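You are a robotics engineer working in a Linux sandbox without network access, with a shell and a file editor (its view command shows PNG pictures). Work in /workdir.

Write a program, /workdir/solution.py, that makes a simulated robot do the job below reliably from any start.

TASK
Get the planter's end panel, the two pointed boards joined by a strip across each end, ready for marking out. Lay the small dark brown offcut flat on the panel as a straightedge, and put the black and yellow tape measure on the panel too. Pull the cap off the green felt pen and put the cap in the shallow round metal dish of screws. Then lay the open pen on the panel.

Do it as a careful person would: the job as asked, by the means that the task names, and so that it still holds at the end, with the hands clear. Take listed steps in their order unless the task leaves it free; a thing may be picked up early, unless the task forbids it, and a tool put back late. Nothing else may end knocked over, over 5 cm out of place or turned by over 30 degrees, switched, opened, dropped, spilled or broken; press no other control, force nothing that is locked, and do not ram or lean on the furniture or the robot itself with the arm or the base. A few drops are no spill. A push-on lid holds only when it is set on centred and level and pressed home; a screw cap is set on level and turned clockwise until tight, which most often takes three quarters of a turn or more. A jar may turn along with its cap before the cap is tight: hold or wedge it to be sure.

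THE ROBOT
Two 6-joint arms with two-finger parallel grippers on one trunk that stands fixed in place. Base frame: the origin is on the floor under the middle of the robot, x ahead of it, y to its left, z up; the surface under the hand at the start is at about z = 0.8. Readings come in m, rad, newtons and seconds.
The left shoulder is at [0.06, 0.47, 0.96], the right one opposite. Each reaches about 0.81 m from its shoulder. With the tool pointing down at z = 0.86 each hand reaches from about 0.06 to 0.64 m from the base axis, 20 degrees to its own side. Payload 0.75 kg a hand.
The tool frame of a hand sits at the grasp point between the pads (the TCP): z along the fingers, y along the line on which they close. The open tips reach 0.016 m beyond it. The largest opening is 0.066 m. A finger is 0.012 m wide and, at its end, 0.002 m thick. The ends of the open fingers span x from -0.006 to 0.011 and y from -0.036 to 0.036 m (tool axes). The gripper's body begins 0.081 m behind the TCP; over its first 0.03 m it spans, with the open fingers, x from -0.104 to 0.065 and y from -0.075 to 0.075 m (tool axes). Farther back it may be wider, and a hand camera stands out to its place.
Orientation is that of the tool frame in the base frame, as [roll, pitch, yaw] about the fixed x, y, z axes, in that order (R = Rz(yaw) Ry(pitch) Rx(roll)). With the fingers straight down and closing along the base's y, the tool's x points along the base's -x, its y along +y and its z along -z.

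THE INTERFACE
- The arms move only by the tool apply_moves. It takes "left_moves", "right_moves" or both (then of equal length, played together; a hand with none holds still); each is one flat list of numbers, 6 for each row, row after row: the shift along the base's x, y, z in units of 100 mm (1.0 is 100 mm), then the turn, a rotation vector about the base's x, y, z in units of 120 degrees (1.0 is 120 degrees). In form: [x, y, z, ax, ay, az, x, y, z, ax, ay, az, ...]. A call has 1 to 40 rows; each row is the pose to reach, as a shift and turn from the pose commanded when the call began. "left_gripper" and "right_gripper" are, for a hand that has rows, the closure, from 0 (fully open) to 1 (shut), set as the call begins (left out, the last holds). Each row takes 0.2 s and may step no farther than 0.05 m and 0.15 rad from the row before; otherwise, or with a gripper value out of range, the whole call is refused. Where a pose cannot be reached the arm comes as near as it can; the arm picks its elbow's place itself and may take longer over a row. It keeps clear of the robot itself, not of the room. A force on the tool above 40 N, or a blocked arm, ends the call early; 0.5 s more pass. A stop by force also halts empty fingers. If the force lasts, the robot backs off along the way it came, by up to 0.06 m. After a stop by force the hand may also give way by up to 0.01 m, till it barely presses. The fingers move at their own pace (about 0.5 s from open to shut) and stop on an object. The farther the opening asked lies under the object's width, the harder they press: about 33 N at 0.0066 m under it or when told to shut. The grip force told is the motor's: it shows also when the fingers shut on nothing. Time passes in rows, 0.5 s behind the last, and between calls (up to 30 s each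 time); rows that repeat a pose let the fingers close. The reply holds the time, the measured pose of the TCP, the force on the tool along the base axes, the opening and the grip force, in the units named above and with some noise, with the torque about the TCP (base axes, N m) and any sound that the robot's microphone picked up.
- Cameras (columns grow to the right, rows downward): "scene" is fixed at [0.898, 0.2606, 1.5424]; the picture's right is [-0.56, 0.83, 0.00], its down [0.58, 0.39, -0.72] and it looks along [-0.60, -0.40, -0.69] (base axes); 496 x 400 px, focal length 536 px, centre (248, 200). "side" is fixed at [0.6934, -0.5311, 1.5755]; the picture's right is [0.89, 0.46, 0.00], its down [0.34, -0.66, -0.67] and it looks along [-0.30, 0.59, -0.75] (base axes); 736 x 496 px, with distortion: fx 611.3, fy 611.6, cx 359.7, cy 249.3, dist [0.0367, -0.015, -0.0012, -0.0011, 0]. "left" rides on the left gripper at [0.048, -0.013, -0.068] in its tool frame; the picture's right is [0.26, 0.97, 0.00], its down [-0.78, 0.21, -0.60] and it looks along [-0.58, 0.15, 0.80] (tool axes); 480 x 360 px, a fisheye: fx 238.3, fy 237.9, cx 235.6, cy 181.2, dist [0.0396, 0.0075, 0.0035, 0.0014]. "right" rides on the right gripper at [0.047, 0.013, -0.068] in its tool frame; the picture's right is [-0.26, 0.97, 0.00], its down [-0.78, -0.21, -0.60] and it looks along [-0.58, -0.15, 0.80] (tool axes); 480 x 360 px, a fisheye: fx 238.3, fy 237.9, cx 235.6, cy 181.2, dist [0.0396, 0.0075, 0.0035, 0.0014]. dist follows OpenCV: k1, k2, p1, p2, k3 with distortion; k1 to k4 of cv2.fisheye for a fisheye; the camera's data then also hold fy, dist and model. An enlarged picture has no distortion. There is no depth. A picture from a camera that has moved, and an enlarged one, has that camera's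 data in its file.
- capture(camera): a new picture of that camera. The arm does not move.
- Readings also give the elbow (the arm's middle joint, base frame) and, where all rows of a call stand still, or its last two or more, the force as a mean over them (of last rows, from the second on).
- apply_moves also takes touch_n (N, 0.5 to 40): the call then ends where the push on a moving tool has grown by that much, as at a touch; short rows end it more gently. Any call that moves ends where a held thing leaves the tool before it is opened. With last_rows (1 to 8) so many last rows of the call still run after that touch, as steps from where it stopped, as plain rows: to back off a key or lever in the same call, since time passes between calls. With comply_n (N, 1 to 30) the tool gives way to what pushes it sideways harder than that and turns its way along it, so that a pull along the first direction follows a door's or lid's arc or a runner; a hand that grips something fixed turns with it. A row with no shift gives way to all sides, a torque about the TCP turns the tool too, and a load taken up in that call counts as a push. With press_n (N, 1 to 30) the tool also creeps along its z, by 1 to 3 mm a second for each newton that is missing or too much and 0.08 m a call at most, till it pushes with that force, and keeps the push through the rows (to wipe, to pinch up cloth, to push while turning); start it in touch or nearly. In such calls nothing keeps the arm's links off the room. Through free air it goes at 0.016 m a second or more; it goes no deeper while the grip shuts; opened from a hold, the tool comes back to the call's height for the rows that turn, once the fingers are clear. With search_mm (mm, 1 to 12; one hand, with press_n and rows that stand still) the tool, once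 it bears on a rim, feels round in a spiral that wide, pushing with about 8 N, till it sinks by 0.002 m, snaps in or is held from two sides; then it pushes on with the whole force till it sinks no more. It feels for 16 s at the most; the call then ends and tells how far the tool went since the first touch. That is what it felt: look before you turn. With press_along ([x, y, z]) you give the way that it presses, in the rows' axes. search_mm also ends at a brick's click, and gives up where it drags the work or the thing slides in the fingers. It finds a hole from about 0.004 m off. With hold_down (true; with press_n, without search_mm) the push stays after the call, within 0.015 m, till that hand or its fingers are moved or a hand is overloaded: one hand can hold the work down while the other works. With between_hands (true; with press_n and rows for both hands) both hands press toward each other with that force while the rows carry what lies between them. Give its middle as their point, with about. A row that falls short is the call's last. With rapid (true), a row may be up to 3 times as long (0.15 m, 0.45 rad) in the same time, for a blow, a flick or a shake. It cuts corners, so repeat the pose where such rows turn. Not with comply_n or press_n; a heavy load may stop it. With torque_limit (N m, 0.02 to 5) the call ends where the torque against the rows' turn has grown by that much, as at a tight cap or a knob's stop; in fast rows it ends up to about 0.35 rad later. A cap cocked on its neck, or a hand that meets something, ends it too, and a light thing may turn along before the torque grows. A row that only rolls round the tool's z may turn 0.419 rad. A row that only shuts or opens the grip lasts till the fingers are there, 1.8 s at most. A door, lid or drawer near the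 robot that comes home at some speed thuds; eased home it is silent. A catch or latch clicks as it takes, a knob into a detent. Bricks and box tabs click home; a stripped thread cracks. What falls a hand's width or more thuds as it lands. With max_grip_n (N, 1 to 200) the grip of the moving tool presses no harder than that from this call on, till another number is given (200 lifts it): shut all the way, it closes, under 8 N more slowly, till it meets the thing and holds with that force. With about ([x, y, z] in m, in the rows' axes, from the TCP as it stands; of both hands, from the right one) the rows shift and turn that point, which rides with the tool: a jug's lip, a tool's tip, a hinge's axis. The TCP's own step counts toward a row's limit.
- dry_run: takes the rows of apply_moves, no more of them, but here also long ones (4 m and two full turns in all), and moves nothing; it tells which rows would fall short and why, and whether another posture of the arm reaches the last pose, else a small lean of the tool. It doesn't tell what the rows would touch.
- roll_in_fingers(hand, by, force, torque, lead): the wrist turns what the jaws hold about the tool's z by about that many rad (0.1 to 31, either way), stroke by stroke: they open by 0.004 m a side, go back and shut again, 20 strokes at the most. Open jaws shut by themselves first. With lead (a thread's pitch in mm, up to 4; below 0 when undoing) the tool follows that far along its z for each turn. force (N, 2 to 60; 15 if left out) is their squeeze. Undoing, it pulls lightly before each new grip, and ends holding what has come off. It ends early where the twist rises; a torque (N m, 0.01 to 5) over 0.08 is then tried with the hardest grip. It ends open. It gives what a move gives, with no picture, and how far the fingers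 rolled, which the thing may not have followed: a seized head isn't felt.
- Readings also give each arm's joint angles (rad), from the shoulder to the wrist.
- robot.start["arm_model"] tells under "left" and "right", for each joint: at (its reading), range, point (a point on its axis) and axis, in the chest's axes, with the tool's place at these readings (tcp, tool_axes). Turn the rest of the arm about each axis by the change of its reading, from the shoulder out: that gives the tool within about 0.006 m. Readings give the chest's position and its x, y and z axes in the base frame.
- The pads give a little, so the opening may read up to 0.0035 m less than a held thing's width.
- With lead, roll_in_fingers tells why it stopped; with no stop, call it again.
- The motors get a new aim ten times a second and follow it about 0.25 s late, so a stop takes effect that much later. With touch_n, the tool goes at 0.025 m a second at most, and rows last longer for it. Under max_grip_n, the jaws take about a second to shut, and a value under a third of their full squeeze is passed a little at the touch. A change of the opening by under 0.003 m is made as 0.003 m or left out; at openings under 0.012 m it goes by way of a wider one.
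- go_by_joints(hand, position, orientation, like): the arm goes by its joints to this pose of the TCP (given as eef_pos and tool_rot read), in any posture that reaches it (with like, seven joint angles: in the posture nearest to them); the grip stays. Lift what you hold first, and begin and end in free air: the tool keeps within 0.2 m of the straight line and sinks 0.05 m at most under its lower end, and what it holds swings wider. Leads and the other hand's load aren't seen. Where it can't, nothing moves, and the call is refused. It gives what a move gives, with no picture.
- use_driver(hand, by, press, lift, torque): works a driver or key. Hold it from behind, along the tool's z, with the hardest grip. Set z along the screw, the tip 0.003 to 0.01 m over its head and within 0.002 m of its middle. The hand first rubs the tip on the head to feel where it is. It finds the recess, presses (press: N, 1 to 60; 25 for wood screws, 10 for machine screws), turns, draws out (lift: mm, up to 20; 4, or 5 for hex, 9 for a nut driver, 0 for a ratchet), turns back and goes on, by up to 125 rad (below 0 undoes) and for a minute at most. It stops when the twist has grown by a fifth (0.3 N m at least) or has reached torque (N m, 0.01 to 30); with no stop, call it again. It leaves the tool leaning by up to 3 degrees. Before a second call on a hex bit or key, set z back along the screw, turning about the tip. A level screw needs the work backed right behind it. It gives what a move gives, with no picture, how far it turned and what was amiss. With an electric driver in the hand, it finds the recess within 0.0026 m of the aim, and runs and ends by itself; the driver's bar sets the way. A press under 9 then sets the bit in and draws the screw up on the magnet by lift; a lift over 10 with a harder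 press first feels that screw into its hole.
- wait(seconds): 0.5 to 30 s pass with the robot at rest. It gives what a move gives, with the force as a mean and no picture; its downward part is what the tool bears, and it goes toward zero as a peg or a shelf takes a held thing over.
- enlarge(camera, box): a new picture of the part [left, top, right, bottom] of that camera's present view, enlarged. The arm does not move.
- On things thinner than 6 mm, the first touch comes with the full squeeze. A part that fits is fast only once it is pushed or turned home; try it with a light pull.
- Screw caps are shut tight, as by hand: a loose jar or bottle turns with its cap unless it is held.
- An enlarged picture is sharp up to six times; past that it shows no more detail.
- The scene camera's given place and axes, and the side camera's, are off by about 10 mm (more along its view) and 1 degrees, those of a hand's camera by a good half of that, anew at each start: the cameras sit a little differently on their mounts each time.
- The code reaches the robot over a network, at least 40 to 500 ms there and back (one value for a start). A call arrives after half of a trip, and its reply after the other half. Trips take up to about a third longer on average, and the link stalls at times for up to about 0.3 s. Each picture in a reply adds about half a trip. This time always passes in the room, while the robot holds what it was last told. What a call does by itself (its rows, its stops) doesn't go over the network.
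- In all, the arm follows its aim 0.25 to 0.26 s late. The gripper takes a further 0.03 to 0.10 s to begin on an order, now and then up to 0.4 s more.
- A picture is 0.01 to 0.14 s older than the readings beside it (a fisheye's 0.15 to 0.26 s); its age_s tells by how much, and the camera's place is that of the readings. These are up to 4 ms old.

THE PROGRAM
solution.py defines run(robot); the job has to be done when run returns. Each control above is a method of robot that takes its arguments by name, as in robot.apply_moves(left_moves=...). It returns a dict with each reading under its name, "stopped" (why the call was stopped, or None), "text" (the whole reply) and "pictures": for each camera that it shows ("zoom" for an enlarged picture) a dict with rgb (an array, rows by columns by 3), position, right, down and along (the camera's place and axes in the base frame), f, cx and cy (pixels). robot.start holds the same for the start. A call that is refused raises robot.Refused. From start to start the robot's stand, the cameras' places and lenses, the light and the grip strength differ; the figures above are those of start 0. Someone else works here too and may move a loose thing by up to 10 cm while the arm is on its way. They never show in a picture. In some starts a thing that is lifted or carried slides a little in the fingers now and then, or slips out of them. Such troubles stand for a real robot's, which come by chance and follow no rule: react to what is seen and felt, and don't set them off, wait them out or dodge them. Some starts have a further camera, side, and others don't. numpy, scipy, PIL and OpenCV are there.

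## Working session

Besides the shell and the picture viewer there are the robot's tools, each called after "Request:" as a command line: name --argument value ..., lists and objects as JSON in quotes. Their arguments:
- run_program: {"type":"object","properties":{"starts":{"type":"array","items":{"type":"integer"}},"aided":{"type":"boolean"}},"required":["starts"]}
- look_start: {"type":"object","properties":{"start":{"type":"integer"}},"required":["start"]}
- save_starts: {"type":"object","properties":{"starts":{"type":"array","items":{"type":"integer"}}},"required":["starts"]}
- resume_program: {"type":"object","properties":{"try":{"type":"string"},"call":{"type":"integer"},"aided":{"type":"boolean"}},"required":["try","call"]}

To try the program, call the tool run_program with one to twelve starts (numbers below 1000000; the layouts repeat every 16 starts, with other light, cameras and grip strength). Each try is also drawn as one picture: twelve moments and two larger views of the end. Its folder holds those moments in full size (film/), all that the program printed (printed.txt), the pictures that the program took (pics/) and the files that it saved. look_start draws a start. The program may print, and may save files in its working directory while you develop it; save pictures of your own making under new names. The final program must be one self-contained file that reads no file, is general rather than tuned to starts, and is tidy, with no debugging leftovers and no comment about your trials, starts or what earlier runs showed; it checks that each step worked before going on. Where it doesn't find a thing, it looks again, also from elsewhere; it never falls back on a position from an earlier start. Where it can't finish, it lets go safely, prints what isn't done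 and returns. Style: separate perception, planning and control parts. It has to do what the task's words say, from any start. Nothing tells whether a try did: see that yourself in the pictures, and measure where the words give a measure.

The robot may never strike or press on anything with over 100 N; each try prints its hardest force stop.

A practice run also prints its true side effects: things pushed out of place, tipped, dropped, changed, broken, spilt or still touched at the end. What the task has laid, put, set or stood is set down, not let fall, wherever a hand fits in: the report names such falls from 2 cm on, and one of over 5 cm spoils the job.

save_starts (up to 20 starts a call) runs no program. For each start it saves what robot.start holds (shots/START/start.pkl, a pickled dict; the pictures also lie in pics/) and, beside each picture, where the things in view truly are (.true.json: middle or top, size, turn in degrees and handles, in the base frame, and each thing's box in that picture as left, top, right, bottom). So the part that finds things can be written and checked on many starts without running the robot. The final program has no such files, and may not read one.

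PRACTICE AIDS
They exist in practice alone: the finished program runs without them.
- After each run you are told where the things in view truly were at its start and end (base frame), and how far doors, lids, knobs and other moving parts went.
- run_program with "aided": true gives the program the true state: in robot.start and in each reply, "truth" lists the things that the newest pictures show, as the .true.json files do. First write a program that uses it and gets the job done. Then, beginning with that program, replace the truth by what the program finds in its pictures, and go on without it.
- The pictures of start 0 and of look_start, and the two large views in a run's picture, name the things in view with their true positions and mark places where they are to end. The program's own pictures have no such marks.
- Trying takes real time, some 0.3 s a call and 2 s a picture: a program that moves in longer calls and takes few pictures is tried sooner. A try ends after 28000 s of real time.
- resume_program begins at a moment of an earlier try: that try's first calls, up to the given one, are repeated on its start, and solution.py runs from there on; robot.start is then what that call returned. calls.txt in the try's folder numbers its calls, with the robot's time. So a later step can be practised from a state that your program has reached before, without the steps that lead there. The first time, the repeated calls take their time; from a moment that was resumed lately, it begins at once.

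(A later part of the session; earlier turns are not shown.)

Request:
run_program --starts '[55,56,57,58,59,60,61,62]'

```text
start 55: the program ran to its end; ended at 454 s after 269 calls; force stops 0; side effects: none; picture: runs/032_start55/film.png
truly, at the start (base frame, m): dark offcut middle [0.55, 0.15, 0.81], turned -90.0 degrees; planter end panel middle [0.57, -0.02, 0.819], turned 0.0 degrees; tape measure middle [0.49, -0.2, 0.827], turned 0.0 degrees; felt pen middle [0.37, 0.192, 0.804], turned -91.0 degrees; pen cap middle [0.311, 0.192, 0.805], turned -91.0 degrees; wood screw middle [0.505, 0.299, 0.807], turned -12.0 degrees; wood screw middle [0.524, 0.299, 0.807], turned -12.0 degrees; wood screw middle [0.517, 0.301, 0.807], turned 168.0 degrees; screw dish middle [0.53, 0.3, 0.808], turned -90.0 degrees; wood screw middle [0.543, 0.299, 0.807], turned -12.0 degrees; wood screw middle [0.536, 0.301, 0.807], turned 168.0 degrees; wood screw middle [0.555, 0.301, 0.807], turned 168.0 degrees; brown screw box left flap middle [0.698, 0.214, 0.91], turned to 6.0 degrees (shut 0.0, open 110.0); tape lock middle [0.528, -0.2, 0.833], slid to -0.0 (shut 0.0, open 0.008); brown screw box lock tab middle [0.753, 0.162, 0.912], turned to 22.0 degrees (shut -89.0, open 110.0); brown screw box middle [0.763, 0.192, 0.854], turned -18.0 degrees
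truly, at the end (base frame, m): dark offcut middle [0.501, 0.033, 0.829], turned 0.0 degrees; planter end panel middle [0.57, -0.02, 0.819], turned 0.0 degrees; tape measure middle [0.566, -0.083, 0.845], turned 0.0 degrees; felt pen middle [0.515, -0.04, 0.822], turned -89.0 degrees; pen cap middle [0.531, 0.328, 0.809], turned 93.0 degrees; wood screw middle [0.517, 0.301, 0.807], turned 168.0 degrees; wood screw middle [0.505, 0.299, 0.807], turned -12.0 degrees; wood screw middle [0.524, 0.299, 0.807], turned -12.0 degrees; wood screw middle [0.536, 0.301, 0.807], turned 168.0 degrees; screw dish middle [0.53, 0.3, 0.808], turned -90.0 degrees; wood screw middle [0.543, 0.299, 0.807], turned -12.0 degrees; wood screw middle [0.555, 0.301, 0.807], turned 168.0 degrees
truly, parts that move: brown screw box left flap turns from 0 (shut) to 110 (open) degrees: 6 at the start, 6 to 6 on the way, 6 at the end; tape lock slides from 0 (shut) to 8 (open) mm: -0 at the start, -0 to -0 on the way, -0 at the end; brown screw box lock tab turns from -89 (shut) to 110 (open) degrees: 22 at the start, 22 to 22 on the way, 22 at the end; brown screw box lid turns from 0 (shut) to 170 (open) degrees: 177.2 at the start, 177.2 to 177.2 on the way, 177.2 at the end; tape hook slides from 0 (shut) to 56 (open) mm: -0 at the start, -0 to -0 on the way, -0 at the end; brown screw box right flap turns from 0 (shut) to 110 (open) degrees: 14 at the start, 14 to 14 on the way, 14 at the end
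Done: the panel is ready for marking out

start 56: the program ran to its end; ended at 664 s after 323 calls; force stops 0; side effects: none; picture: runs/032_start56/film.png
truly, at the start (base frame, m): dark offcut middle [0.5, 0.15, 0.81], turned -90.0 degrees; planter end panel middle [0.52, -0.02, 0.819], turned 0.0 degrees; tape measure middle [0.44, -0.2, 0.827], turned 0.0 degrees; felt pen middle [0.32, 0.192, 0.804], turned -91.0 degrees; tape lock middle [0.478, -0.2, 0.833], slid to -0.0 (shut 0.0, open 0.008); tape hook middle [0.45, -0.2, 0.806], slid to -0.0 (shut 0.0, open 0.056); pen cap middle [0.261, 0.192, 0.805], turned -91.0 degrees; wood chip middle [0.628, -0.172, 0.801], turned -30.0 degrees; wood screw middle [0.455, 0.299, 0.807], turned -12.0 degrees; wood screw middle [0.474, 0.299, 0.807], turned -12.0 degrees; wood screw middle [0.467, 0.301, 0.807], turned 168.0 degrees; screw dish middle [0.48, 0.3, 0.808], turned -90.0 degrees; wood screw middle [0.493, 0.299, 0.807], turned -12.0 degrees; wood screw middle [0.486, 0.301, 0.807], turned 168.0 degrees; wood screw middle [0.505, 0.301, 0.807], turned 168.0 degrees; brown screw box left flap middle [0.648, 0.214, 0.91], turned to 6.0 degrees (shut 0.0, open 110.0)
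truly, at the end (base frame, m): dark offcut middle [0.45, 0.032, 0.829], turned 0.0 degrees; planter end panel middle [0.52, -0.02, 0.819], turned 0.0 degrees; tape measure middle [0.528, -0.084, 0.845], turned 0.0 degrees; felt pen middle [0.465, -0.025, 0.822], turned 91.0 degrees; pen cap middle [0.478, 0.326, 0.809], turned -89.0 degrees; wood screw middle [0.467, 0.301, 0.807], turned 168.0 degrees; wood screw middle [0.455, 0.299, 0.807], turned -12.0 degrees; wood screw middle [0.486, 0.301, 0.807], turned 168.0 degrees; wood screw middle [0.474, 0.299, 0.807], turned -12.0 degrees; screw dish middle [0.48, 0.3, 0.808], turned -90.0 degrees; wood screw middle [0.505, 0.301, 0.807], turned 168.0 degrees; wood screw middle [0.493, 0.299, 0.807], turned -12.0 degrees; short batten middle [0.663, -0.554, 0.827], turned 0.0 degrees; pointed picket middle [0.619, -0.716, 0.809], turned -90.0 degrees
truly, parts that move: tape lock slides from 0 (shut) to 8 (open) mm: -0 at the start, -0 to -0 on the way, -0 at the end; tape hook slides from 0 (shut) to 56 (open) mm: -0 at the start, -0 to -0 on the way, -0 at the end; brown screw box left flap turns from 0 (shut) to 110 (open) degrees: 6 at the start, 6 to 6 on the way, 6 at the end; brown screw box lid turns from 0 (shut) to 170 (open) degrees: 177.2 at the start, 177.2 to 177.2 on the way, 177.2 at the end; brown screw box lock tab turns from -89 (shut) to 110 (open) degrees: 22 at the start, 22 to 22 on the way, 22 at the end; brown screw box right flap turns from 0 (shut) to 110 (open) degrees: 14 at the start, 14 to 14 on the way, 14 at the end
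the left hand was stopped: stopped in row 11 (left hand): the held thing left the tool; the commanded pose is now the measured one; trying again
Done: the panel is ready for marking out

start 57: the program ran to its end; ended at 448 s after 285 calls; force stops 0; side effects: none; picture: runs/032_start57/film.png
truly, at the start (base frame, m): dark offcut middle [0.5, 0.1, 0.81], turned -90.0 degrees; planter end panel middle [0.52, -0.07, 0.819], turned 0.0 degrees; tape measure middle [0.44, -0.25, 0.827], turned 0.0 degrees; felt pen middle [0.32, 0.142, 0.804], turned -91.0 degrees; pen cap middle [0.261, 0.142, 0.805], turned -91.0 degrees; tape lock middle [0.478, -0.25, 0.833], slid to -0.0 (shut 0.0, open 0.008); tape hook middle [0.45, -0.25, 0.806], slid to -0.0 (shut 0.0, open 0.056); wood screw middle [0.455, 0.249, 0.807], turned -12.0 degrees; wood screw middle [0.474, 0.249, 0.807], turned -12.0 degrees; wood screw middle [0.467, 0.251, 0.807], turned 168.0 degrees; screw dish middle [0.48, 0.25, 0.808], turned -90.0 degrees; wood screw middle [0.493, 0.249, 0.807], turned -12.0 degrees; wood screw middle [0.486, 0.251, 0.807], turned 168.0 degrees; wood screw middle [0.505, 0.251, 0.807], turned 168.0 degrees; brown screw box left flap middle [0.648, 0.164, 0.91], turned to 6.0 degrees (shut 0.0, open 110.0); brown screw box lock tab middle [0.703, 0.112, 0.912], turned to 22.0 degrees (shut -89.0, open 110.0)
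truly, at the end (base frame, m): dark offcut middle [0.454, -0.016, 0.829], turned -1.0 degrees; planter end panel middle [0.521, -0.072, 0.819], turned 0.0 degrees; tape measure middle [0.529, -0.135, 0.845], turned 0.0 degrees; felt pen middle [0.463, -0.075, 0.822], turned 91.0 degrees; pen cap middle [0.482, 0.277, 0.809], turned -96.0 degrees; wood screw middle [0.467, 0.251, 0.807], turned 168.0 degrees; wood screw middle [0.455, 0.249, 0.807], turned -12.0 degrees; wood screw middle [0.486, 0.251, 0.807], turned 168.0 degrees; started screw middle [0.62, -0.604, 0.845], turned -90.0 degrees; wood screw middle [0.474, 0.249, 0.807], turned -12.0 degrees; screw dish middle [0.48, 0.25, 0.808], turned -90.0 degrees; wood screw middle [0.505, 0.251, 0.807], turned 168.0 degrees; wood screw middle [0.493, 0.249, 0.807], turned -12.0 degrees; wood chip middle [0.619, 0.367, 0.801], turned 25.0 degrees; short batten middle [0.663, -0.604, 0.827], turned 0.0 degrees
truly, parts that move: tape lock slides from 0 (shut) to 8 (open) mm: -0 at the start, -0 to -0 on the way, -0 at the end; tape hook slides from 0 (shut) to 56 (open) mm: -0 at the start, -0 to -0 on the way, -0 at the end; brown screw box left flap turns from 0 (shut) to 110 (open) degrees: 6 at the start, 6 to 6 on the way, 6 at the end; brown screw box lock tab turns from -89 (shut) to 110 (open) degrees: 22 at the start, 22 to 22 on the way, 22 at the end; brown screw box lid turns from 0 (shut) to 170 (open) degrees: 177.2 at the start, 177.2 to 177.2 on the way, 177.2 at the end; brown screw box right flap turns from 0 (shut) to 110 (open) degrees: 14 at the start, 14 to 14 on the way, 14 at the end
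Done: the panel is ready for marking out

start 58: the program ran to its end; ended at 510 s after 275 calls; force stops 0; side effects: none; picture: runs/032_start58/film.png
truly, at the start (base frame, m): dark offcut middle [0.55, 0.15, 0.81], turned -90.0 degrees; planter end panel middle [0.57, -0.02, 0.819], turned 0.0 degrees; tape measure middle [0.49, -0.2, 0.827], turned 0.0 degrees; felt pen middle [0.37, 0.192, 0.804], turned -91.0 degrees; tape lock middle [0.528, -0.2, 0.833], slid to -0.0 (shut 0.0, open 0.008); pen cap middle [0.311, 0.192, 0.805], turned -91.0 degrees
truly, at the end (base frame, m): dark offcut middle [0.502, 0.032, 0.829], turned 0.0 degrees; planter end panel middle [0.57, -0.02, 0.819], turned 0.0 degrees; tape measure middle [0.578, -0.083, 0.845], turned 1.0 degrees; felt pen middle [0.516, -0.036, 0.822], turned 91.0 degrees; pen cap middle [0.53, 0.327, 0.809], turned -92.0 degrees; wood screw middle [0.517, 0.301, 0.807], turned 168.0 degrees; wood screw middle [0.505, 0.299, 0.807], turned -12.0 degrees; wood screw middle [0.524, 0.299, 0.807], turned -12.0 degrees; wood screw middle [0.536, 0.301, 0.807], turned 168.0 degrees; screw dish middle [0.53, 0.3, 0.808], turned -90.0 degrees; wood screw middle [0.543, 0.299, 0.807], turned -12.0 degrees; wood screw middle [0.555, 0.301, 0.807], turned 168.0 degrees; started screw middle [0.67, -0.553, 0.845], turned -90.0 degrees
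truly, parts that move: tape lock slides from 0 (shut) to 8 (open) mm: -0 at the start, -0 to -0 on the way, -0 at the end; brown screw box left flap turns from 0 (shut) to 110 (open) degrees: 6 at the start, 6 to 6 on the way, 6 at the end; brown screw box lock tab turns from -89 (shut) to 110 (open) degrees: 22 at the start, 22 to 22 on the way, 22 at the end; brown screw box lid turns from 0 (shut) to 170 (open) degrees: 177.2 at the start, 177.2 to 177.2 on the way, 177.2 at the end; tape hook slides from 0 (shut) to 56 (open) mm: -0 at the start, -0 to -0 on the way, -0 at the end; brown screw box right flap turns from 0 (shut) to 110 (open) degrees: 14 at the start, 14 to 14 on the way, 14 at the end
Done: the panel is ready for marking out

start 59: the program ran to its end; ended at 587 s after 301 calls; force stops 0; side effects: none; picture: runs/032_start59/film.png
truly, at the start (base frame, m): dark offcut middle [0.5, 0.15, 0.81], turned -90.0 degrees; planter end panel middle [0.52, -0.02, 0.819], turned 0.0 degrees; tape measure middle [0.44, -0.2, 0.827], turned 0.0 degrees; felt pen middle [0.32, 0.192, 0.804], turned -91.0 degrees; pen cap middle [0.261, 0.192, 0.805], turned -91.0 degrees; wood screw middle [0.455, 0.299, 0.807], turned -12.0 degrees; wood screw middle [0.474, 0.299, 0.807], turned -12.0 degrees; wood screw middle [0.467, 0.301, 0.807], turned 168.0 degrees; tape lock middle [0.478, -0.2, 0.833], slid to -0.0 (shut 0.0, open 0.008); tape hook middle [0.45, -0.2, 0.806], slid to -0.0 (shut 0.0, open 0.056); screw dish middle [0.48, 0.3, 0.808], turned -90.0 degrees; wood screw middle [0.493, 0.299, 0.807], turned -12.0 degrees; wood screw middle [0.486, 0.301, 0.807], turned 168.0 degrees; wood screw middle [0.505, 0.301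, 0.807], turned 168.0 degrees; brown screw box left flap middle [0.648, 0.214, 0.91], turned to 6.0 degrees (shut 0.0, open 110.0); brown screw box lock tab middle [0.703, 0.162, 0.912], turned to 22.0 degrees (shut -89.0, open 110.0)
truly, at the end (base frame, m): dark offcut middle [0.45, 0.033, 0.829], turned 0.0 degrees; planter end panel middle [0.52, -0.017, 0.819], turned 0.0 degrees; tape measure middle [0.529, -0.081, 0.845], turned 2.0 degrees; felt pen middle [0.465, -0.025, 0.822], turned 92.0 degrees; pen cap middle [0.475, 0.325, 0.809], turned -80.0 degrees; wood screw middle [0.467, 0.301, 0.807], turned 168.0 degrees; wood screw middle [0.455, 0.299, 0.807], turned -12.0 degrees; wood screw middle [0.486, 0.301, 0.807], turned 168.0 degrees; wood screw middle [0.474, 0.299, 0.807], turned -12.0 degrees; screw dish middle [0.48, 0.3, 0.808], turned -90.0 degrees; wood screw middle [0.505, 0.301, 0.807], turned 168.0 degrees; wood screw middle [0.493, 0.299, 0.807], turned -12.0 degrees; wood chip middle [0.619, 0.417, 0.801], turned 25.0 degrees; short batten middle [0.663, -0.554, 0.827], turned 0.0 degrees
truly, parts that move: tape lock slides from 0 (shut) to 8 (open) mm: -0 at the start, -0 to -0 on the way, -0 at the end; tape hook slides from 0 (shut) to 56 (open) mm: -0 at the start, -0 to -0 on the way, -0 at the end; brown screw box left flap turns from 0 (shut) to 110 (open) degrees: 6 at the start, 6 to 6 on the way, 6 at the end; brown screw box lock tab turns from -89 (shut) to 110 (open) degrees: 22 at the start, 22 to 22 on the way, 22 at the end; brown screw box lid turns from 0 (shut) to 170 (open) degrees: 177.2 at the start, 177.2 to 177.2 on the way, 177.2 at the end; brown screw box right flap turns from 0 (shut) to 110 (open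) degrees: 14 at the start, 14 to 14 on the way, 14 at the end
no hand can take the offcut as it lies; making way
Done: the panel is ready for marking out

start 60: the program ran to its end; ended at 417 s after 269 calls; force stops 0; side effects: none; picture: runs/032_start60/film.png
truly, at the start (base frame, m): dark offcut middle [0.5, 0.1, 0.81], turned -90.0 degrees; planter end panel middle [0.52, -0.07, 0.819], turned 0.0 degrees; tape measure middle [0.44, -0.25, 0.827], turned 0.0 degrees; felt pen middle [0.32, 0.142, 0.804], turned -91.0 degrees; wood screw middle [0.455, 0.249, 0.807], turned -12.0 degrees; wood screw middle [0.474, 0.249, 0.807], turned -12.0 degrees; wood screw middle [0.467, 0.251, 0.807], turned 168.0 degrees; screw dish middle [0.48, 0.25, 0.808], turned -90.0 degrees; wood screw middle [0.493, 0.249, 0.807], turned -12.0 degrees; wood screw middle [0.486, 0.251, 0.807], turned 168.0 degrees; pen cap middle [0.261, 0.142, 0.805], turned -91.0 degrees; wood screw middle [0.505, 0.251, 0.807], turned 168.0 degrees; brown screw box left flap middle [0.648, 0.164, 0.91], turned to 6.0 degrees (shut 0.0, open 110.0); tape lock middle [0.478, -0.25, 0.833], slid to -0.0 (shut 0.0, open 0.008); brown screw box lock tab middle [0.703, 0.113, 0.912], turned to 22.0 degrees (shut -89.0, open 110.0); brown screw box lid middle [0.738, 0.22, 0.913], turned to 177.2 degrees (shut 0.0, open 170.0)
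truly, at the end (base frame, m): dark offcut middle [0.45, -0.016, 0.829], turned 1.0 degrees; planter end panel middle [0.52, -0.07, 0.819], turned 0.0 degrees; tape measure middle [0.527, -0.134, 0.845], turned 1.0 degrees; felt pen middle [0.463, -0.076, 0.822], turned 90.0 degrees; pen cap middle [0.484, 0.277, 0.809], turned -91.0 degrees; wood screw middle [0.467, 0.251, 0.807], turned 168.0 degrees; wood screw middle [0.455, 0.249, 0.807], turned -12.0 degrees; wood screw middle [0.486, 0.251, 0.807], turned 168.0 degrees; wood screw middle [0.474, 0.249, 0.807], turned -12.0 degrees; screw dish middle [0.48, 0.25, 0.808], turned -90.0 degrees; wood screw middle [0.505, 0.251, 0.807], turned 168.0 degrees; wood screw middle [0.493, 0.249, 0.807], turned -12.0 degrees; short batten middle [0.663, -0.603, 0.827], turned 0.0 degrees
truly, parts that move: brown screw box left flap turns from 0 (shut) to 110 (open) degrees: 6 at the start, 6 to 6 on the way, 6 at the end; tape lock slides from 0 (shut) to 8 (open) mm: -0 at the start, -0 to -0 on the way, -0 at the end; brown screw box lock tab turns from -89 (shut) to 110 (open) degrees: 22 at the start, 22 to 22 on the way, 22 at the end; brown screw box lid turns from 0 (shut) to 170 (open) degrees: 177.2 at the start, 177.2 to 177.2 on the way, 177.2 at the end; tape hook slides from 0 (shut) to 56 (open) mm: -0 at the start, -0 to -0 on the way, -0 at the end; brown screw box right flap turns from 0 (shut) to 110 (open) degrees: 14 at the start, 14 to 14 on the way, 14 at the end
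Done: the panel is ready for marking out

start 61: the program ran to its end; ended at 596 s after 338 calls; force stops 0; side effects: none; picture: runs/032_start61/film.png
truly, at the start (base frame, m): dark offcut middle [0.55, 0.15, 0.81], turned -90.0 degrees; planter end panel middle [0.57, -0.02, 0.819], turned 0.0 degrees; tape measure middle [0.49, -0.2, 0.827], turned 0.0 degrees; felt pen middle [0.37, 0.192, 0.804], turned -91.0 degrees; tape lock middle [0.528, -0.2, 0.833], slid to -0.0 (shut 0.0, open 0.008); tape hook middle [0.5, -0.2, 0.806], slid to -0.0 (shut 0.0, open 0.056); pen cap middle [0.311, 0.192, 0.805], turned -91.0 degrees
truly, at the end (base frame, m): dark offcut middle [0.5, 0.035, 0.829], turned -1.0 degrees; planter end panel middle [0.571, -0.022, 0.819], turned -1.0 degrees; tape measure middle [0.577, -0.086, 0.845], turned -1.0 degrees; felt pen middle [0.515, -0.039, 0.822], turned 89.0 degrees; pen cap middle [0.53, 0.327, 0.809], turned -89.0 degrees; wood screw middle [0.505, 0.299, 0.807], turned -12.0 degrees; wood screw middle [0.517, 0.301, 0.807], turned 168.0 degrees; wood screw middle [0.524, 0.299, 0.807], turned -12.0 degrees; wood screw middle [0.536, 0.301, 0.807], turned 168.0 degrees; screw dish middle [0.53, 0.3, 0.808], turned -90.0 degrees; wood screw middle [0.543, 0.299, 0.807], turned -12.0 degrees; wood screw middle [0.555, 0.301, 0.807], turned 168.0 degrees
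truly, parts that move: tape lock slides from 0 (shut) to 8 (open) mm: -0 at the start, -0 to -0 on the way, -0 at the end; tape hook slides from 0 (shut) to 56 (open) mm: -0 at the start, -0 to -0 on the way, -0 at the end; brown screw box left flap turns from 0 (shut) to 110 (open) degrees: 6 at the start, 6 to 6 on the way, 6 at the end; brown screw box lock tab turns from -89 (shut) to 110 (open) degrees: 22 at the start, 22 to 22 on the way, 22 at the end; brown screw box lid turns from 0 (shut) to 170 (open) degrees: 177.2 at the start, 177.2 to 177.2 on the way, 177.2 at the end; brown screw box right flap turns from 0 (shut) to 110 (open) degrees: 14 at the start, 14 to 14 on the way, 14 at the end
the left hand was stopped: stopped in row 9 (left hand): the held thing left the tool; the commanded pose is now the measured one; trying again
Done: the panel is ready for marking out

start 62: the program ran to its end; ended at 464 s after 271 calls; force stops 0; side effects: none; picture: runs/032_start62/film.png
truly, at the start (base frame, m): dark offcut middle [0.5, 0.15, 0.81], turned -90.0 degrees; planter end panel middle [0.52, -0.02, 0.819], turned 0.0 degrees; tape measure middle [0.44, -0.2, 0.827], turned 0.0 degrees; felt pen middle [0.32, 0.192, 0.804], turned -91.0 degrees; pen cap middle [0.261, 0.192, 0.805], turned -91.0 degrees; wood screw middle [0.455, 0.299, 0.807], turned -12.0 degrees; wood screw middle [0.474, 0.299, 0.807], turned -12.0 degrees; wood screw middle [0.467, 0.301, 0.807], turned 168.0 degrees; tape lock middle [0.478, -0.2, 0.833], slid to -0.0 (shut 0.0, open 0.008); tape hook middle [0.45, -0.2, 0.806], slid to -0.0 (shut 0.0, open 0.056); screw dish middle [0.48, 0.3, 0.808], turned -90.0 degrees; wood screw middle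 [0.493, 0.299, 0.807], turned -12.0 degrees; wood screw middle [0.486, 0.301, 0.807], turned 168.0 degrees; wood screw middle [0.505, 0.301, 0.807], turned 168.0 degrees; brown screw box left flap middle [0.648, 0.214, 0.91], turned to 6.0 degrees (shut 0.0, open 110.0); brown screw box lock tab middle [0.703, 0.163, 0.912], turned to 22.0 degrees (shut -89.0, open 110.0)
truly, at the end (base frame, m): dark offcut middle [0.451, 0.032, 0.829], turned 0.0 degrees; planter end panel middle [0.52, -0.02, 0.819], turned 0.0 degrees; tape measure middle [0.528, -0.084, 0.845], turned 1.0 degrees; felt pen middle [0.465, -0.025, 0.822], turned 91.0 degrees; wood screw middle [0.467, 0.301, 0.807], turned 168.0 degrees; wood screw middle [0.455, 0.299, 0.807], turned -12.0 degrees; wood screw middle [0.486, 0.301, 0.807], turned 168.0 degrees; wood screw middle [0.474, 0.301, 0.807], turned -11.0 degrees; screw dish middle [0.48, 0.3, 0.808], turned -90.0 degrees; wood screw middle [0.505, 0.301, 0.807], turned 168.0 degrees; wood screw middle [0.493, 0.299, 0.807], turned -12.0 degrees; pen cap middle [0.477, 0.272, 0.809], turned -89.0 degrees; short batten middle [0.663, -0.553, 0.827], turned 0.0 degrees; pointed picket middle [0.619, -0.716, 0.809], turned -90.0 degrees
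truly, parts that move: tape lock slides from 0 (shut) to 8 (open) mm: -0 at the start, -0 to -0 on the way, -0 at the end; tape hook slides from 0 (shut) to 56 (open) mm: -0 at the start, -0 to -0 on the way, -0 at the end; brown screw box left flap turns from 0 (shut) to 110 (open) degrees: 6 at the start, 6 to 6 on the way, 6 at the end; brown screw box lock tab turns from -89 (shut) to 110 (open) degrees: 22 at the start, 22 to 22 on the way, 22 at the end; brown screw box lid turns from 0 (shut) to 170 (open) degrees: 177.2 at the start, 177.2 to 177.2 on the way, 177.2 at the end; brown screw box right flap turns from 0 (shut) to 110 (open) degrees: 14 at the start, 14 to 14 on the way, 14 at the end
Done: the panel is ready for marking out
```

Request:
run_program --starts '[63,64,65,66,67,68,69,70]'

```text
start 63: the program ran to its end; ended at 668 s after 326 calls; force stops 0; side effects: none; picture: runs/033_start63/film.png
truly, at the start (base frame, m): dark offcut middle [0.5, 0.1, 0.81], turned -90.0 degrees; planter end panel middle [0.52, -0.07, 0.819], turned 0.0 degrees; tape measure middle [0.44, -0.25, 0.827], turned 0.0 degrees; felt pen middle [0.32, 0.142, 0.804], turned -91.0 degrees; pen cap middle [0.261, 0.142, 0.805], turned -91.0 degrees; tape lock middle [0.478, -0.25, 0.833], slid to -0.0 (shut 0.0, open 0.008); wood screw middle [0.455, 0.249, 0.807], turned -12.0 degrees; wood screw middle [0.474, 0.249, 0.807], turned -12.0 degrees; wood screw middle [0.467, 0.251, 0.807], turned 168.0 degrees; screw dish middle [0.48, 0.25, 0.808], turned -90.0 degrees; wood screw middle [0.486, 0.251, 0.807], turned 168.0 degrees; wood screw middle [0.505, 0.251, 0.807], turned 168.0 degrees; brown screw box left flap middle [0.648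, 0.164, 0.91], turned to 6.0 degrees (shut 0.0, open 110.0); wood chip middle [0.628, -0.222, 0.801], turned -30.0 degrees; brown screw box lock tab middle [0.703, 0.112, 0.912], turned to 22.0 degrees (shut -89.0, open 110.0); brown screw box middle [0.713, 0.142, 0.854], turned -18.0 degrees
truly, at the end (base frame, m): dark offcut middle [0.451, -0.016, 0.829], turned 0.0 degrees; planter end panel middle [0.52, -0.07, 0.819], turned 0.0 degrees; tape measure middle [0.528, -0.133, 0.845], turned 0.0 degrees; felt pen middle [0.462, -0.076, 0.822], turned 90.0 degrees; pen cap middle [0.483, 0.277, 0.809], turned -90.0 degrees; wood screw middle [0.467, 0.251, 0.807], turned 168.0 degrees; wood screw middle [0.455, 0.249, 0.807], turned -12.0 degrees; wood screw middle [0.486, 0.251, 0.807], turned 168.0 degrees; wood screw middle [0.474, 0.249, 0.807], turned -12.0 degrees; screw dish middle [0.48, 0.25, 0.808], turned -90.0 degrees; wood screw middle [0.505, 0.251, 0.807], turned 168.0 degrees; wood screw middle [0.493, 0.249, 0.807], turned -12.0 degrees; short batten middle [0.663, -0.604, 0.827], turned 0.0 degrees
truly, parts that move: tape lock slides from 0 (shut) to 8 (open) mm: -0 at the start, -0 to -0 on the way, -0 at the end; brown screw box left flap turns from 0 (shut) to 110 (open) degrees: 6 at the start, 6 to 6 on the way, 6 at the end; brown screw box lock tab turns from -89 (shut) to 110 (open) degrees: 22 at the start, 22 to 22 on the way, 22 at the end; brown screw box lid turns from 0 (shut) to 170 (open) degrees: 177.2 at the start, 177.2 to 177.2 on the way, 177.2 at the end; brown screw box right flap turns from 0 (shut) to 110 (open) degrees: 14 at the start, 14 to 14 on the way, 14 at the end; tape hook slides from 0 (shut) to 56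 (open) mm: -0 at the start, -0 to -0 on the way, -0 at the end
the hands cannot meet at the pen; making way
Done: the panel is ready for marking out

start 64: the program ran to its end; ended at 488 s after 270 calls; force stops 0; side effects: none; picture: runs/033_start64/film.png
truly, at the start (base frame, m): dark offcut middle [0.5, 0.1, 0.81], turned -90.0 degrees; planter end panel middle [0.52, -0.07, 0.819], turned 0.0 degrees; tape measure middle [0.44, -0.25, 0.827], turned 0.0 degrees; felt pen middle [0.32, 0.142, 0.804], turned -91.0 degrees; pen cap middle [0.261, 0.142, 0.805], turned -91.0 degrees; tape lock middle [0.478, -0.25, 0.833], slid to -0.0 (shut 0.0, open 0.008); tape hook middle [0.45, -0.25, 0.806], slid to -0.0 (shut 0.0, open 0.056); wood screw middle [0.455, 0.249, 0.807], turned -12.0 degrees; wood screw middle [0.474, 0.249, 0.807], turned -12.0 degrees; wood screw middle [0.467, 0.251, 0.807], turned 168.0 degrees; screw dish middle [0.48, 0.25, 0.808], turned -90.0 degrees; wood screw middle [0.493, 0.249, 0.807], turned -12.0 degrees; wood screw middle [0.486, 0.251, 0.807], turned 168.0 degrees; wood screw middle [0.505, 0.251, 0.807], turned 168.0 degrees; brown screw box left flap middle [0.648, 0.164, 0.91], turned to 6.0 degrees (shut 0.0, open 110.0); brown screw box lock tab middle [0.703, 0.113, 0.912], turned to 22.0 degrees (shut -89.0, open 110.0)
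truly, at the end (base frame, m): dark offcut middle [0.451, -0.018, 0.829], turned 0.0 degrees; planter end panel middle [0.52, -0.07, 0.819], turned 0.0 degrees; tape measure middle [0.528, -0.134, 0.845], turned 0.0 degrees; felt pen middle [0.464, -0.076, 0.822], turned 91.0 degrees; pen cap middle [0.48, 0.278, 0.809], turned -88.0 degrees; wood screw middle [0.467, 0.251, 0.807], turned 168.0 degrees; wood screw middle [0.455, 0.249, 0.807], turned -12.0 degrees; wood screw middle [0.486, 0.251, 0.807], turned 168.0 degrees; wood screw middle [0.474, 0.249, 0.807], turned -12.0 degrees; screw dish middle [0.48, 0.25, 0.808], turned -90.0 degrees; wood screw middle [0.505, 0.251, 0.807], turned 168.0 degrees; wood screw middle [0.493, 0.249, 0.807], turned -12.0 degrees; wood chip middle [0.619, 0.367, 0.801], turned 25.0 degrees; short batten middle [0.663, -0.603, 0.827], turned 0.0 degrees
truly, parts that move: tape lock slides from 0 (shut) to 8 (open) mm: -0 at the start, -0 to -0 on the way, -0 at the end; tape hook slides from 0 (shut) to 56 (open) mm: -0 at the start, -0 to -0 on the way, -0 at the end; brown screw box left flap turns from 0 (shut) to 110 (open) degrees: 6 at the start, 6 to 6 on the way, 6 at the end; brown screw box lock tab turns from -89 (shut) to 110 (open) degrees: 22 at the start, 22 to 22 on the way, 22 at the end; brown screw box lid turns from 0 (shut) to 170 (open) degrees: 177.2 at the start, 177.2 to 177.2 on the way, 177.2 at the end; brown screw box right flap turns from 0 (shut) to 110 (open) degrees: 14 at the start, 14 to 14 on the way, 14 at the end
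Done: the panel is ready for marking out

start 65: the program ran to its end; ended at 456 s after 280 calls; force stops 0; side effects: none; picture: runs/033_start65/film.png
truly, at the start (base frame, m): dark offcut middle [0.55, 0.15, 0.81], turned -90.0 degrees; planter end panel middle [0.57, -0.02, 0.819], turned 0.0 degrees; tape measure middle [0.49, -0.2, 0.827], turned 0.0 degrees; felt pen middle [0.37, 0.192, 0.804], turned -91.0 degrees; tape lock middle [0.528, -0.2, 0.833], slid to -0.0 (shut 0.0, open 0.008); pen cap middle [0.311, 0.192, 0.805], turned -91.0 degrees
truly, at the end (base frame, m): dark offcut middle [0.573, -0.033, 0.829], turned -2.0 degrees; planter end panel middle [0.569, -0.021, 0.819], turned 0.0 degrees; tape measure middle [0.579, -0.084, 0.845], turned 1.0 degrees; felt pen middle [0.498, -0.035, 0.822], turned 180.0 degrees; pen cap middle [0.532, 0.328, 0.809], turned -89.0 degrees; wood screw middle [0.517, 0.301, 0.807], turned 168.0 degrees; wood screw middle [0.505, 0.299, 0.807], turned -12.0 degrees; wood screw middle [0.524, 0.299, 0.807], turned -12.0 degrees; wood screw middle [0.536, 0.301, 0.807], turned 168.0 degrees; screw dish middle [0.53, 0.3, 0.808], turned -90.0 degrees; wood screw middle [0.543, 0.299, 0.807], turned -12.0 degrees; wood screw middle [0.555, 0.301, 0.807], turned 168.0 degrees
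truly, parts that move: tape lock slides from 0 (shut) to 8 (open) mm: -0 at the start, -0 to -0 on the way, -0 at the end; brown screw box left flap turns from 0 (shut) to 110 (open) degrees: 6 at the start, 6 to 6 on the way, 6 at the end; brown screw box lock tab turns from -89 (shut) to 110 (open) degrees: 22 at the start, 22 to 22 on the way, 22 at the end; brown screw box lid turns from 0 (shut) to 170 (open) degrees: 177.2 at the start, 177.2 to 177.2 on the way, 177.2 at the end; brown screw box right flap turns from 0 (shut) to 110 (open) degrees: 14 at the start, 14 to 14 on the way, 14 at the end; tape hook slides from 0 (shut) to 56 (open) mm: -0 at the start, -0 to -0 on the way, -0 at the end
Done: the panel is ready for marking out

start 66: the program ran to its end; ended at 441 s after 255 calls; force stops 0; side effects: none; picture: runs/033_start66/film.png
truly, at the start (base frame, m): dark offcut middle [0.5, 0.15, 0.81], turned -90.0 degrees; planter end panel middle [0.52, -0.02, 0.819], turned 0.0 degrees; tape measure middle [0.44, -0.2, 0.827], turned 0.0 degrees; felt pen middle [0.32, 0.192, 0.804], turned -91.0 degrees; pen cap middle [0.261, 0.192, 0.805], turned -91.0 degrees; tape lock middle [0.478, -0.2, 0.833], slid to -0.0 (shut 0.0, open 0.008); tape hook middle [0.45, -0.2, 0.806], slid to -0.0 (shut 0.0, open 0.056); wood screw middle [0.455, 0.299, 0.807], turned -12.0 degrees; wood screw middle [0.474, 0.299, 0.807], turned -12.0 degrees; wood screw middle [0.467, 0.301, 0.807], turned 168.0 degrees; screw dish middle [0.48, 0.3, 0.808], turned -90.0 degrees; wood screw middle [0.493, 0.299, 0.807], turned -12.0 degrees; wood screw middle [0.486, 0.301, 0.807], turned 168.0 degrees; wood screw middle [0.505, 0.301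, 0.807], turned 168.0 degrees; brown screw box left flap middle [0.648, 0.214, 0.91], turned to 6.0 degrees (shut 0.0, open 110.0); brown screw box lock tab middle [0.703, 0.163, 0.912], turned to 22.0 degrees (shut -89.0, open 110.0)
truly, at the end (base frame, m): dark offcut middle [0.452, 0.033, 0.829], turned 0.0 degrees; planter end panel middle [0.52, -0.019, 0.819], turned 0.0 degrees; tape measure middle [0.526, -0.082, 0.845], turned 0.0 degrees; felt pen middle [0.463, -0.027, 0.822], turned 90.0 degrees; pen cap middle [0.475, 0.326, 0.809], turned -79.0 degrees; wood screw middle [0.467, 0.301, 0.807], turned 168.0 degrees; wood screw middle [0.455, 0.299, 0.807], turned -12.0 degrees; wood screw middle [0.486, 0.301, 0.807], turned 168.0 degrees; wood screw middle [0.474, 0.299, 0.807], turned -12.0 degrees; screw dish middle [0.48, 0.3, 0.808], turned -90.0 degrees; wood screw middle [0.505, 0.301, 0.807], turned 168.0 degrees; wood screw middle [0.493, 0.299, 0.807], turned -12.0 degrees; wood chip middle [0.619, 0.417, 0.801], turned 25.0 degrees; short batten middle [0.663, -0.553, 0.827], turned 0.0 degrees; pointed picket middle [0.619, -0.716, 0.809], turned -90.0 degrees
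truly, parts that move: tape lock slides from 0 (shut) to 8 (open) mm: -0 at the start, -0 to -0 on the way, -0 at the end; tape hook slides from 0 (shut) to 56 (open) mm: -0 at the start, -0 to -0 on the way, -0 at the end; brown screw box left flap turns from 0 (shut) to 110 (open) degrees: 6 at the start, 6 to 6 on the way, 6 at the end; brown screw box lock tab turns from -89 (shut) to 110 (open) degrees: 22 at the start, 22 to 22 on the way, 22 at the end; brown screw box lid turns from 0 (shut) to 170 (open) degrees: 177.2 at the start, 177.2 to 177.2 on the way, 177.2 at the end; brown screw box right flap turns from 0 (shut) to 110 (open) degrees: 14 at the start, 14 to 14 on the way, 14 at the end
Done: the panel is ready for marking out

start 67: the program ran to its end; ended at 422 s after 256 calls; force stops 0; side effects: none; picture: runs/033_start67/film.png
truly, at the start (base frame, m): dark offcut middle [0.5, 0.1, 0.81], turned -90.0 degrees; planter end panel middle [0.52, -0.07, 0.819], turned 0.0 degrees; tape measure middle [0.44, -0.25, 0.827], turned 0.0 degrees; felt pen middle [0.32, 0.142, 0.804], turned -91.0 degrees; pen cap middle [0.261, 0.142, 0.805], turned -91.0 degrees; wood screw middle [0.455, 0.249, 0.807], turned -12.0 degrees; wood screw middle [0.474, 0.249, 0.807], turned -12.0 degrees; wood screw middle [0.467, 0.251, 0.807], turned 168.0 degrees; screw dish middle [0.48, 0.25, 0.808], turned -90.0 degrees; tape lock middle [0.478, -0.25, 0.833], slid to -0.0 (shut 0.0, open 0.008); wood screw middle [0.493, 0.249, 0.807], turned -12.0 degrees; wood screw middle [0.486, 0.251, 0.807], turned 168.0 degrees; tape hook middle [0.45, -0.25, 0.806], slid to -0.0 (shut 0.0, open 0.056); wood screw middle [0.505, 0.251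, 0.807], turned 168.0 degrees; brown screw box left flap middle [0.648, 0.164, 0.91], turned to 6.0 degrees (shut 0.0, open 110.0); brown screw box lock tab middle [0.703, 0.113, 0.912], turned to 22.0 degrees (shut -89.0, open 110.0)
truly, at the end (base frame, m): dark offcut middle [0.452, -0.016, 0.829], turned 0.0 degrees; planter end panel middle [0.52, -0.068, 0.819], turned 0.0 degrees; tape measure middle [0.528, -0.132, 0.845], turned 0.0 degrees; felt pen middle [0.465, -0.072, 0.822], turned 91.0 degrees; pen cap middle [0.482, 0.278, 0.809], turned -90.0 degrees; wood screw middle [0.467, 0.251, 0.807], turned 168.0 degrees; wood screw middle [0.455, 0.249, 0.807], turned -12.0 degrees; wood screw middle [0.486, 0.251, 0.807], turned 168.0 degrees; wood screw middle [0.474, 0.249, 0.807], turned -12.0 degrees; screw dish middle [0.48, 0.25, 0.808], turned -90.0 degrees; wood screw middle [0.505, 0.251, 0.807], turned 168.0 degrees; wood screw middle [0.493, 0.249, 0.807], turned -12.0 degrees; wood chip middle [0.619, 0.367, 0.801], turned 25.0 degrees; short batten middle [0.663, -0.603, 0.827], turned 0.0 degrees
truly, parts that move: tape lock slides from 0 (shut) to 8 (open) mm: -0 at the start, -0 to -0 on the way, -0 at the end; tape hook slides from 0 (shut) to 56 (open) mm: -0 at the start, -0 to -0 on the way, -0 at the end; brown screw box left flap turns from 0 (shut) to 110 (open) degrees: 6 at the start, 6 to 6 on the way, 6 at the end; brown screw box lock tab turns from -89 (shut) to 110 (open) degrees: 22 at the start, 22 to 22 on the way, 22 at the end; brown screw box lid turns from 0 (shut) to 170 (open) degrees: 177.2 at the start, 177.2 to 177.2 on the way, 177.2 at the end; brown screw box right flap turns from 0 (shut) to 110 (open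) degrees: 14 at the start, 14 to 14 on the way, 14 at the end
Done: the panel is ready for marking out

start 68: the program ran to its end; ended at 417 s after 263 calls; force stops 0; side effects: none; picture: runs/033_start68/film.png
truly, at the start (base frame, m): dark offcut middle [0.55, 0.15, 0.81], turned -90.0 degrees; planter end panel middle [0.57, -0.02, 0.819], turned 0.0 degrees; tape measure middle [0.49, -0.2, 0.827], turned 0.0 degrees; felt pen middle [0.37, 0.192, 0.804], turned -91.0 degrees; pen cap middle [0.311, 0.192, 0.805], turned -91.0 degrees; tape lock middle [0.528, -0.2, 0.833], slid to -0.0 (shut 0.0, open 0.008); wood screw middle [0.505, 0.299, 0.807], turned -12.0 degrees; wood screw middle [0.524, 0.299, 0.807], turned -12.0 degrees; wood screw middle [0.517, 0.301, 0.807], turned 168.0 degrees; screw dish middle [0.53, 0.3, 0.808], turned -90.0 degrees; wood screw middle [0.543, 0.299, 0.807], turned -12.0 degrees; wood screw middle [0.536, 0.301, 0.807], turned 168.0 degrees; wood screw middle [0.555, 0.301, 0.807], turned 168.0 degrees; brown screw box left flap middle [0.698, 0.214, 0.91], turned to 6.0 degrees (shut 0.0, open 110.0); brown screw box lock tab middle [0.753, 0.162, 0.912], turned to 22.0 degrees (shut -89.0, open 110.0)
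truly, at the end (base frame, m): dark offcut middle [0.5, 0.032, 0.829], turned 0.0 degrees; planter end panel middle [0.57, -0.02, 0.819], turned 0.0 degrees; tape measure middle [0.577, -0.084, 0.845], turned 0.0 degrees; felt pen middle [0.512, -0.038, 0.822], turned 90.0 degrees; pen cap middle [0.531, 0.324, 0.809], turned -90.0 degrees; wood screw middle [0.517, 0.301, 0.807], turned 168.0 degrees; wood screw middle [0.505, 0.299, 0.807], turned -12.0 degrees; wood screw middle [0.524, 0.299, 0.807], turned -12.0 degrees; wood screw middle [0.536, 0.301, 0.807], turned 168.0 degrees; screw dish middle [0.53, 0.3, 0.808], turned -90.0 degrees; wood screw middle [0.543, 0.299, 0.807], turned -12.0 degrees; wood screw middle [0.555, 0.301, 0.807], turned 168.0 degrees; wood chip middle [0.669, 0.417, 0.801], turned 25.0 degrees
truly, parts that move: tape lock slides from 0 (shut) to 8 (open) mm: -0 at the start, -0 to -0 on the way, -0 at the end; brown screw box left flap turns from 0 (shut) to 110 (open) degrees: 6 at the start, 6 to 6 on the way, 6 at the end; brown screw box lock tab turns from -89 (shut) to 110 (open) degrees: 22 at the start, 22 to 22 on the way, 22 at the end; brown screw box lid turns from 0 (shut) to 170 (open) degrees: 177.2 at the start, 177.2 to 177.2 on the way, 177.2 at the end; tape hook slides from 0 (shut) to 56 (open) mm: -0 at the start, -0 to -0 on the way, -0 at the end; brown screw box right flap turns from 0 (shut) to 110 (open) degrees: 14 at the start, 14 to 14 on the way, 14 at the end
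Done: the panel is ready for marking out

start 69: the program ran to its end; ended at 418 s after 273 calls; force stops 0; side effects: none; picture: runs/033_start69/film.png
truly, at the start (base frame, m): dark offcut middle [0.5, 0.15, 0.81], turned -90.0 degrees; planter end panel middle [0.52, -0.02, 0.819], turned 0.0 degrees; tape measure middle [0.44, -0.2, 0.827], turned 0.0 degrees; felt pen middle [0.32, 0.192, 0.804], turned -91.0 degrees; tape lock middle [0.478, -0.2, 0.833], slid to -0.0 (shut 0.0, open 0.008); tape hook middle [0.45, -0.2, 0.806], slid to -0.0 (shut 0.0, open 0.056); pen cap middle [0.261, 0.192, 0.805], turned -91.0 degrees; wood screw middle [0.455, 0.299, 0.807], turned -12.0 degrees; wood screw middle [0.474, 0.299, 0.807], turned -12.0 degrees; wood screw middle [0.467, 0.301, 0.807], turned 168.0 degrees; screw dish middle [0.48, 0.3, 0.808], turned -90.0 degrees; wood screw middle [0.493, 0.299, 0.807], turned -12.0 degrees; wood screw middle [0.486, 0.301, 0.807], turned 168.0 degrees; wood screw middle [0.505, 0.301, 0.807], turned 168.0 degrees; brown screw box left flap middle [0.648, 0.214, 0.91], turned to 6.0 degrees (shut 0.0, open 110.0); wood chip middle [0.628, -0.172, 0.801], turned -30.0 degrees
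truly, at the end (base frame, m): dark offcut middle [0.453, 0.033, 0.829], turned 1.0 degrees; planter end panel middle [0.52, -0.019, 0.819], turned 0.0 degrees; tape measure middle [0.527, -0.082, 0.845], turned 0.0 degrees; felt pen middle [0.464, -0.024, 0.822], turned 90.0 degrees; pen cap middle [0.483, 0.327, 0.809], turned -89.0 degrees; wood screw middle [0.467, 0.301, 0.807], turned 168.0 degrees; wood screw middle [0.455, 0.299, 0.807], turned -12.0 degrees; wood screw middle [0.486, 0.301, 0.807], turned 168.0 degrees; wood screw middle [0.474, 0.299, 0.807], turned -12.0 degrees; screw dish middle [0.48, 0.3, 0.808], turned -90.0 degrees; wood screw middle [0.505, 0.301, 0.807], turned 168.0 degrees; wood screw middle [0.493, 0.299, 0.807], turned -12.0 degrees; short batten middle [0.663, -0.553, 0.827], turned 0.0 degrees; pointed picket middle [0.619, -0.716, 0.809], turned -90.0 degrees
truly, parts that move: tape lock slides from 0 (shut) to 8 (open) mm: -0 at the start, -0 to -0 on the way, -0 at the end; tape hook slides from 0 (shut) to 56 (open) mm: -0 at the start, -0 to -0 on the way, -0 at the end; brown screw box left flap turns from 0 (shut) to 110 (open) degrees: 6 at the start, 6 to 6 on the way, 6 at the end; brown screw box lid turns from 0 (shut) to 170 (open) degrees: 177.2 at the start, 177.2 to 177.2 on the way, 177.2 at the end; brown screw box lock tab turns from -89 (shut) to 110 (open) degrees: 22 at the start, 22 to 22 on the way, 22 at the end; brown screw box right flap turns from 0 (shut) to 110 (open) degrees: 14 at the start, 14 to 14 on the way, 14 at the end
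Done: the panel is ready for marking out

start 70: the program ran to its end; ended at 489 s after 263 calls; force stops 0; side effects: none; picture: runs/033_start70/film.png
truly, at the start (base frame, m): dark offcut middle [0.5, 0.1, 0.81], turned -90.0 degrees; planter end panel middle [0.52, -0.07, 0.819], turned 0.0 degrees; tape measure middle [0.44, -0.25, 0.827], turned 0.0 degrees; felt pen middle [0.32, 0.142, 0.804], turned -91.0 degrees; tape lock middle [0.478, -0.25, 0.833], slid to -0.0 (shut 0.0, open 0.008); pen cap middle [0.261, 0.142, 0.805], turned -91.0 degrees
truly, at the end (base frame, m): dark offcut middle [0.45, -0.018, 0.829], turned 1.0 degrees; planter end panel middle [0.52, -0.07, 0.819], turned 0.0 degrees; tape measure middle [0.527, -0.134, 0.845], turned 0.0 degrees; felt pen middle [0.463, -0.077, 0.822], turned 91.0 degrees; pen cap middle [0.479, 0.275, 0.809], turned -90.0 degrees; wood screw middle [0.467, 0.251, 0.807], turned 168.0 degrees; wood screw middle [0.455, 0.249, 0.807], turned -12.0 degrees; wood screw middle [0.486, 0.251, 0.807], turned 168.0 degrees; wood screw middle [0.474, 0.249, 0.807], turned -12.0 degrees; screw dish middle [0.48, 0.25, 0.808], turned -90.0 degrees; wood screw middle [0.505, 0.251, 0.807], turned 168.0 degrees; wood screw middle [0.493, 0.249, 0.807], turned -12.0 degrees; wood chip middle [0.619, 0.367, 0.801], turned 25.0 degrees; short batten middle [0.663, -0.604, 0.827], turned 0.0 degrees
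truly, parts that move: tape lock slides from 0 (shut) to 8 (open) mm: -0 at the start, -0 to -0 on the way, -0 at the end; brown screw box left flap turns from 0 (shut) to 110 (open) degrees: 6 at the start, 6 to 6 on the way, 6 at the end; brown screw box lid turns from 0 (shut) to 170 (open) degrees: 177.2 at the start, 177.2 to 177.2 on the way, 177.2 at the end; brown screw box lock tab turns from -89 (shut) to 110 (open) degrees: 22 at the start, 22 to 22 on the way, 22 at the end; tape hook slides from 0 (shut) to 56 (open) mm: -0 at the start, -0 to -0 on the way, -0 at the end; brown screw box right flap turns from 0 (shut) to 110 (open) degrees: 14 at the start, 14 to 14 on the way, 14 at the end
Done: the panel is ready for marking out
```

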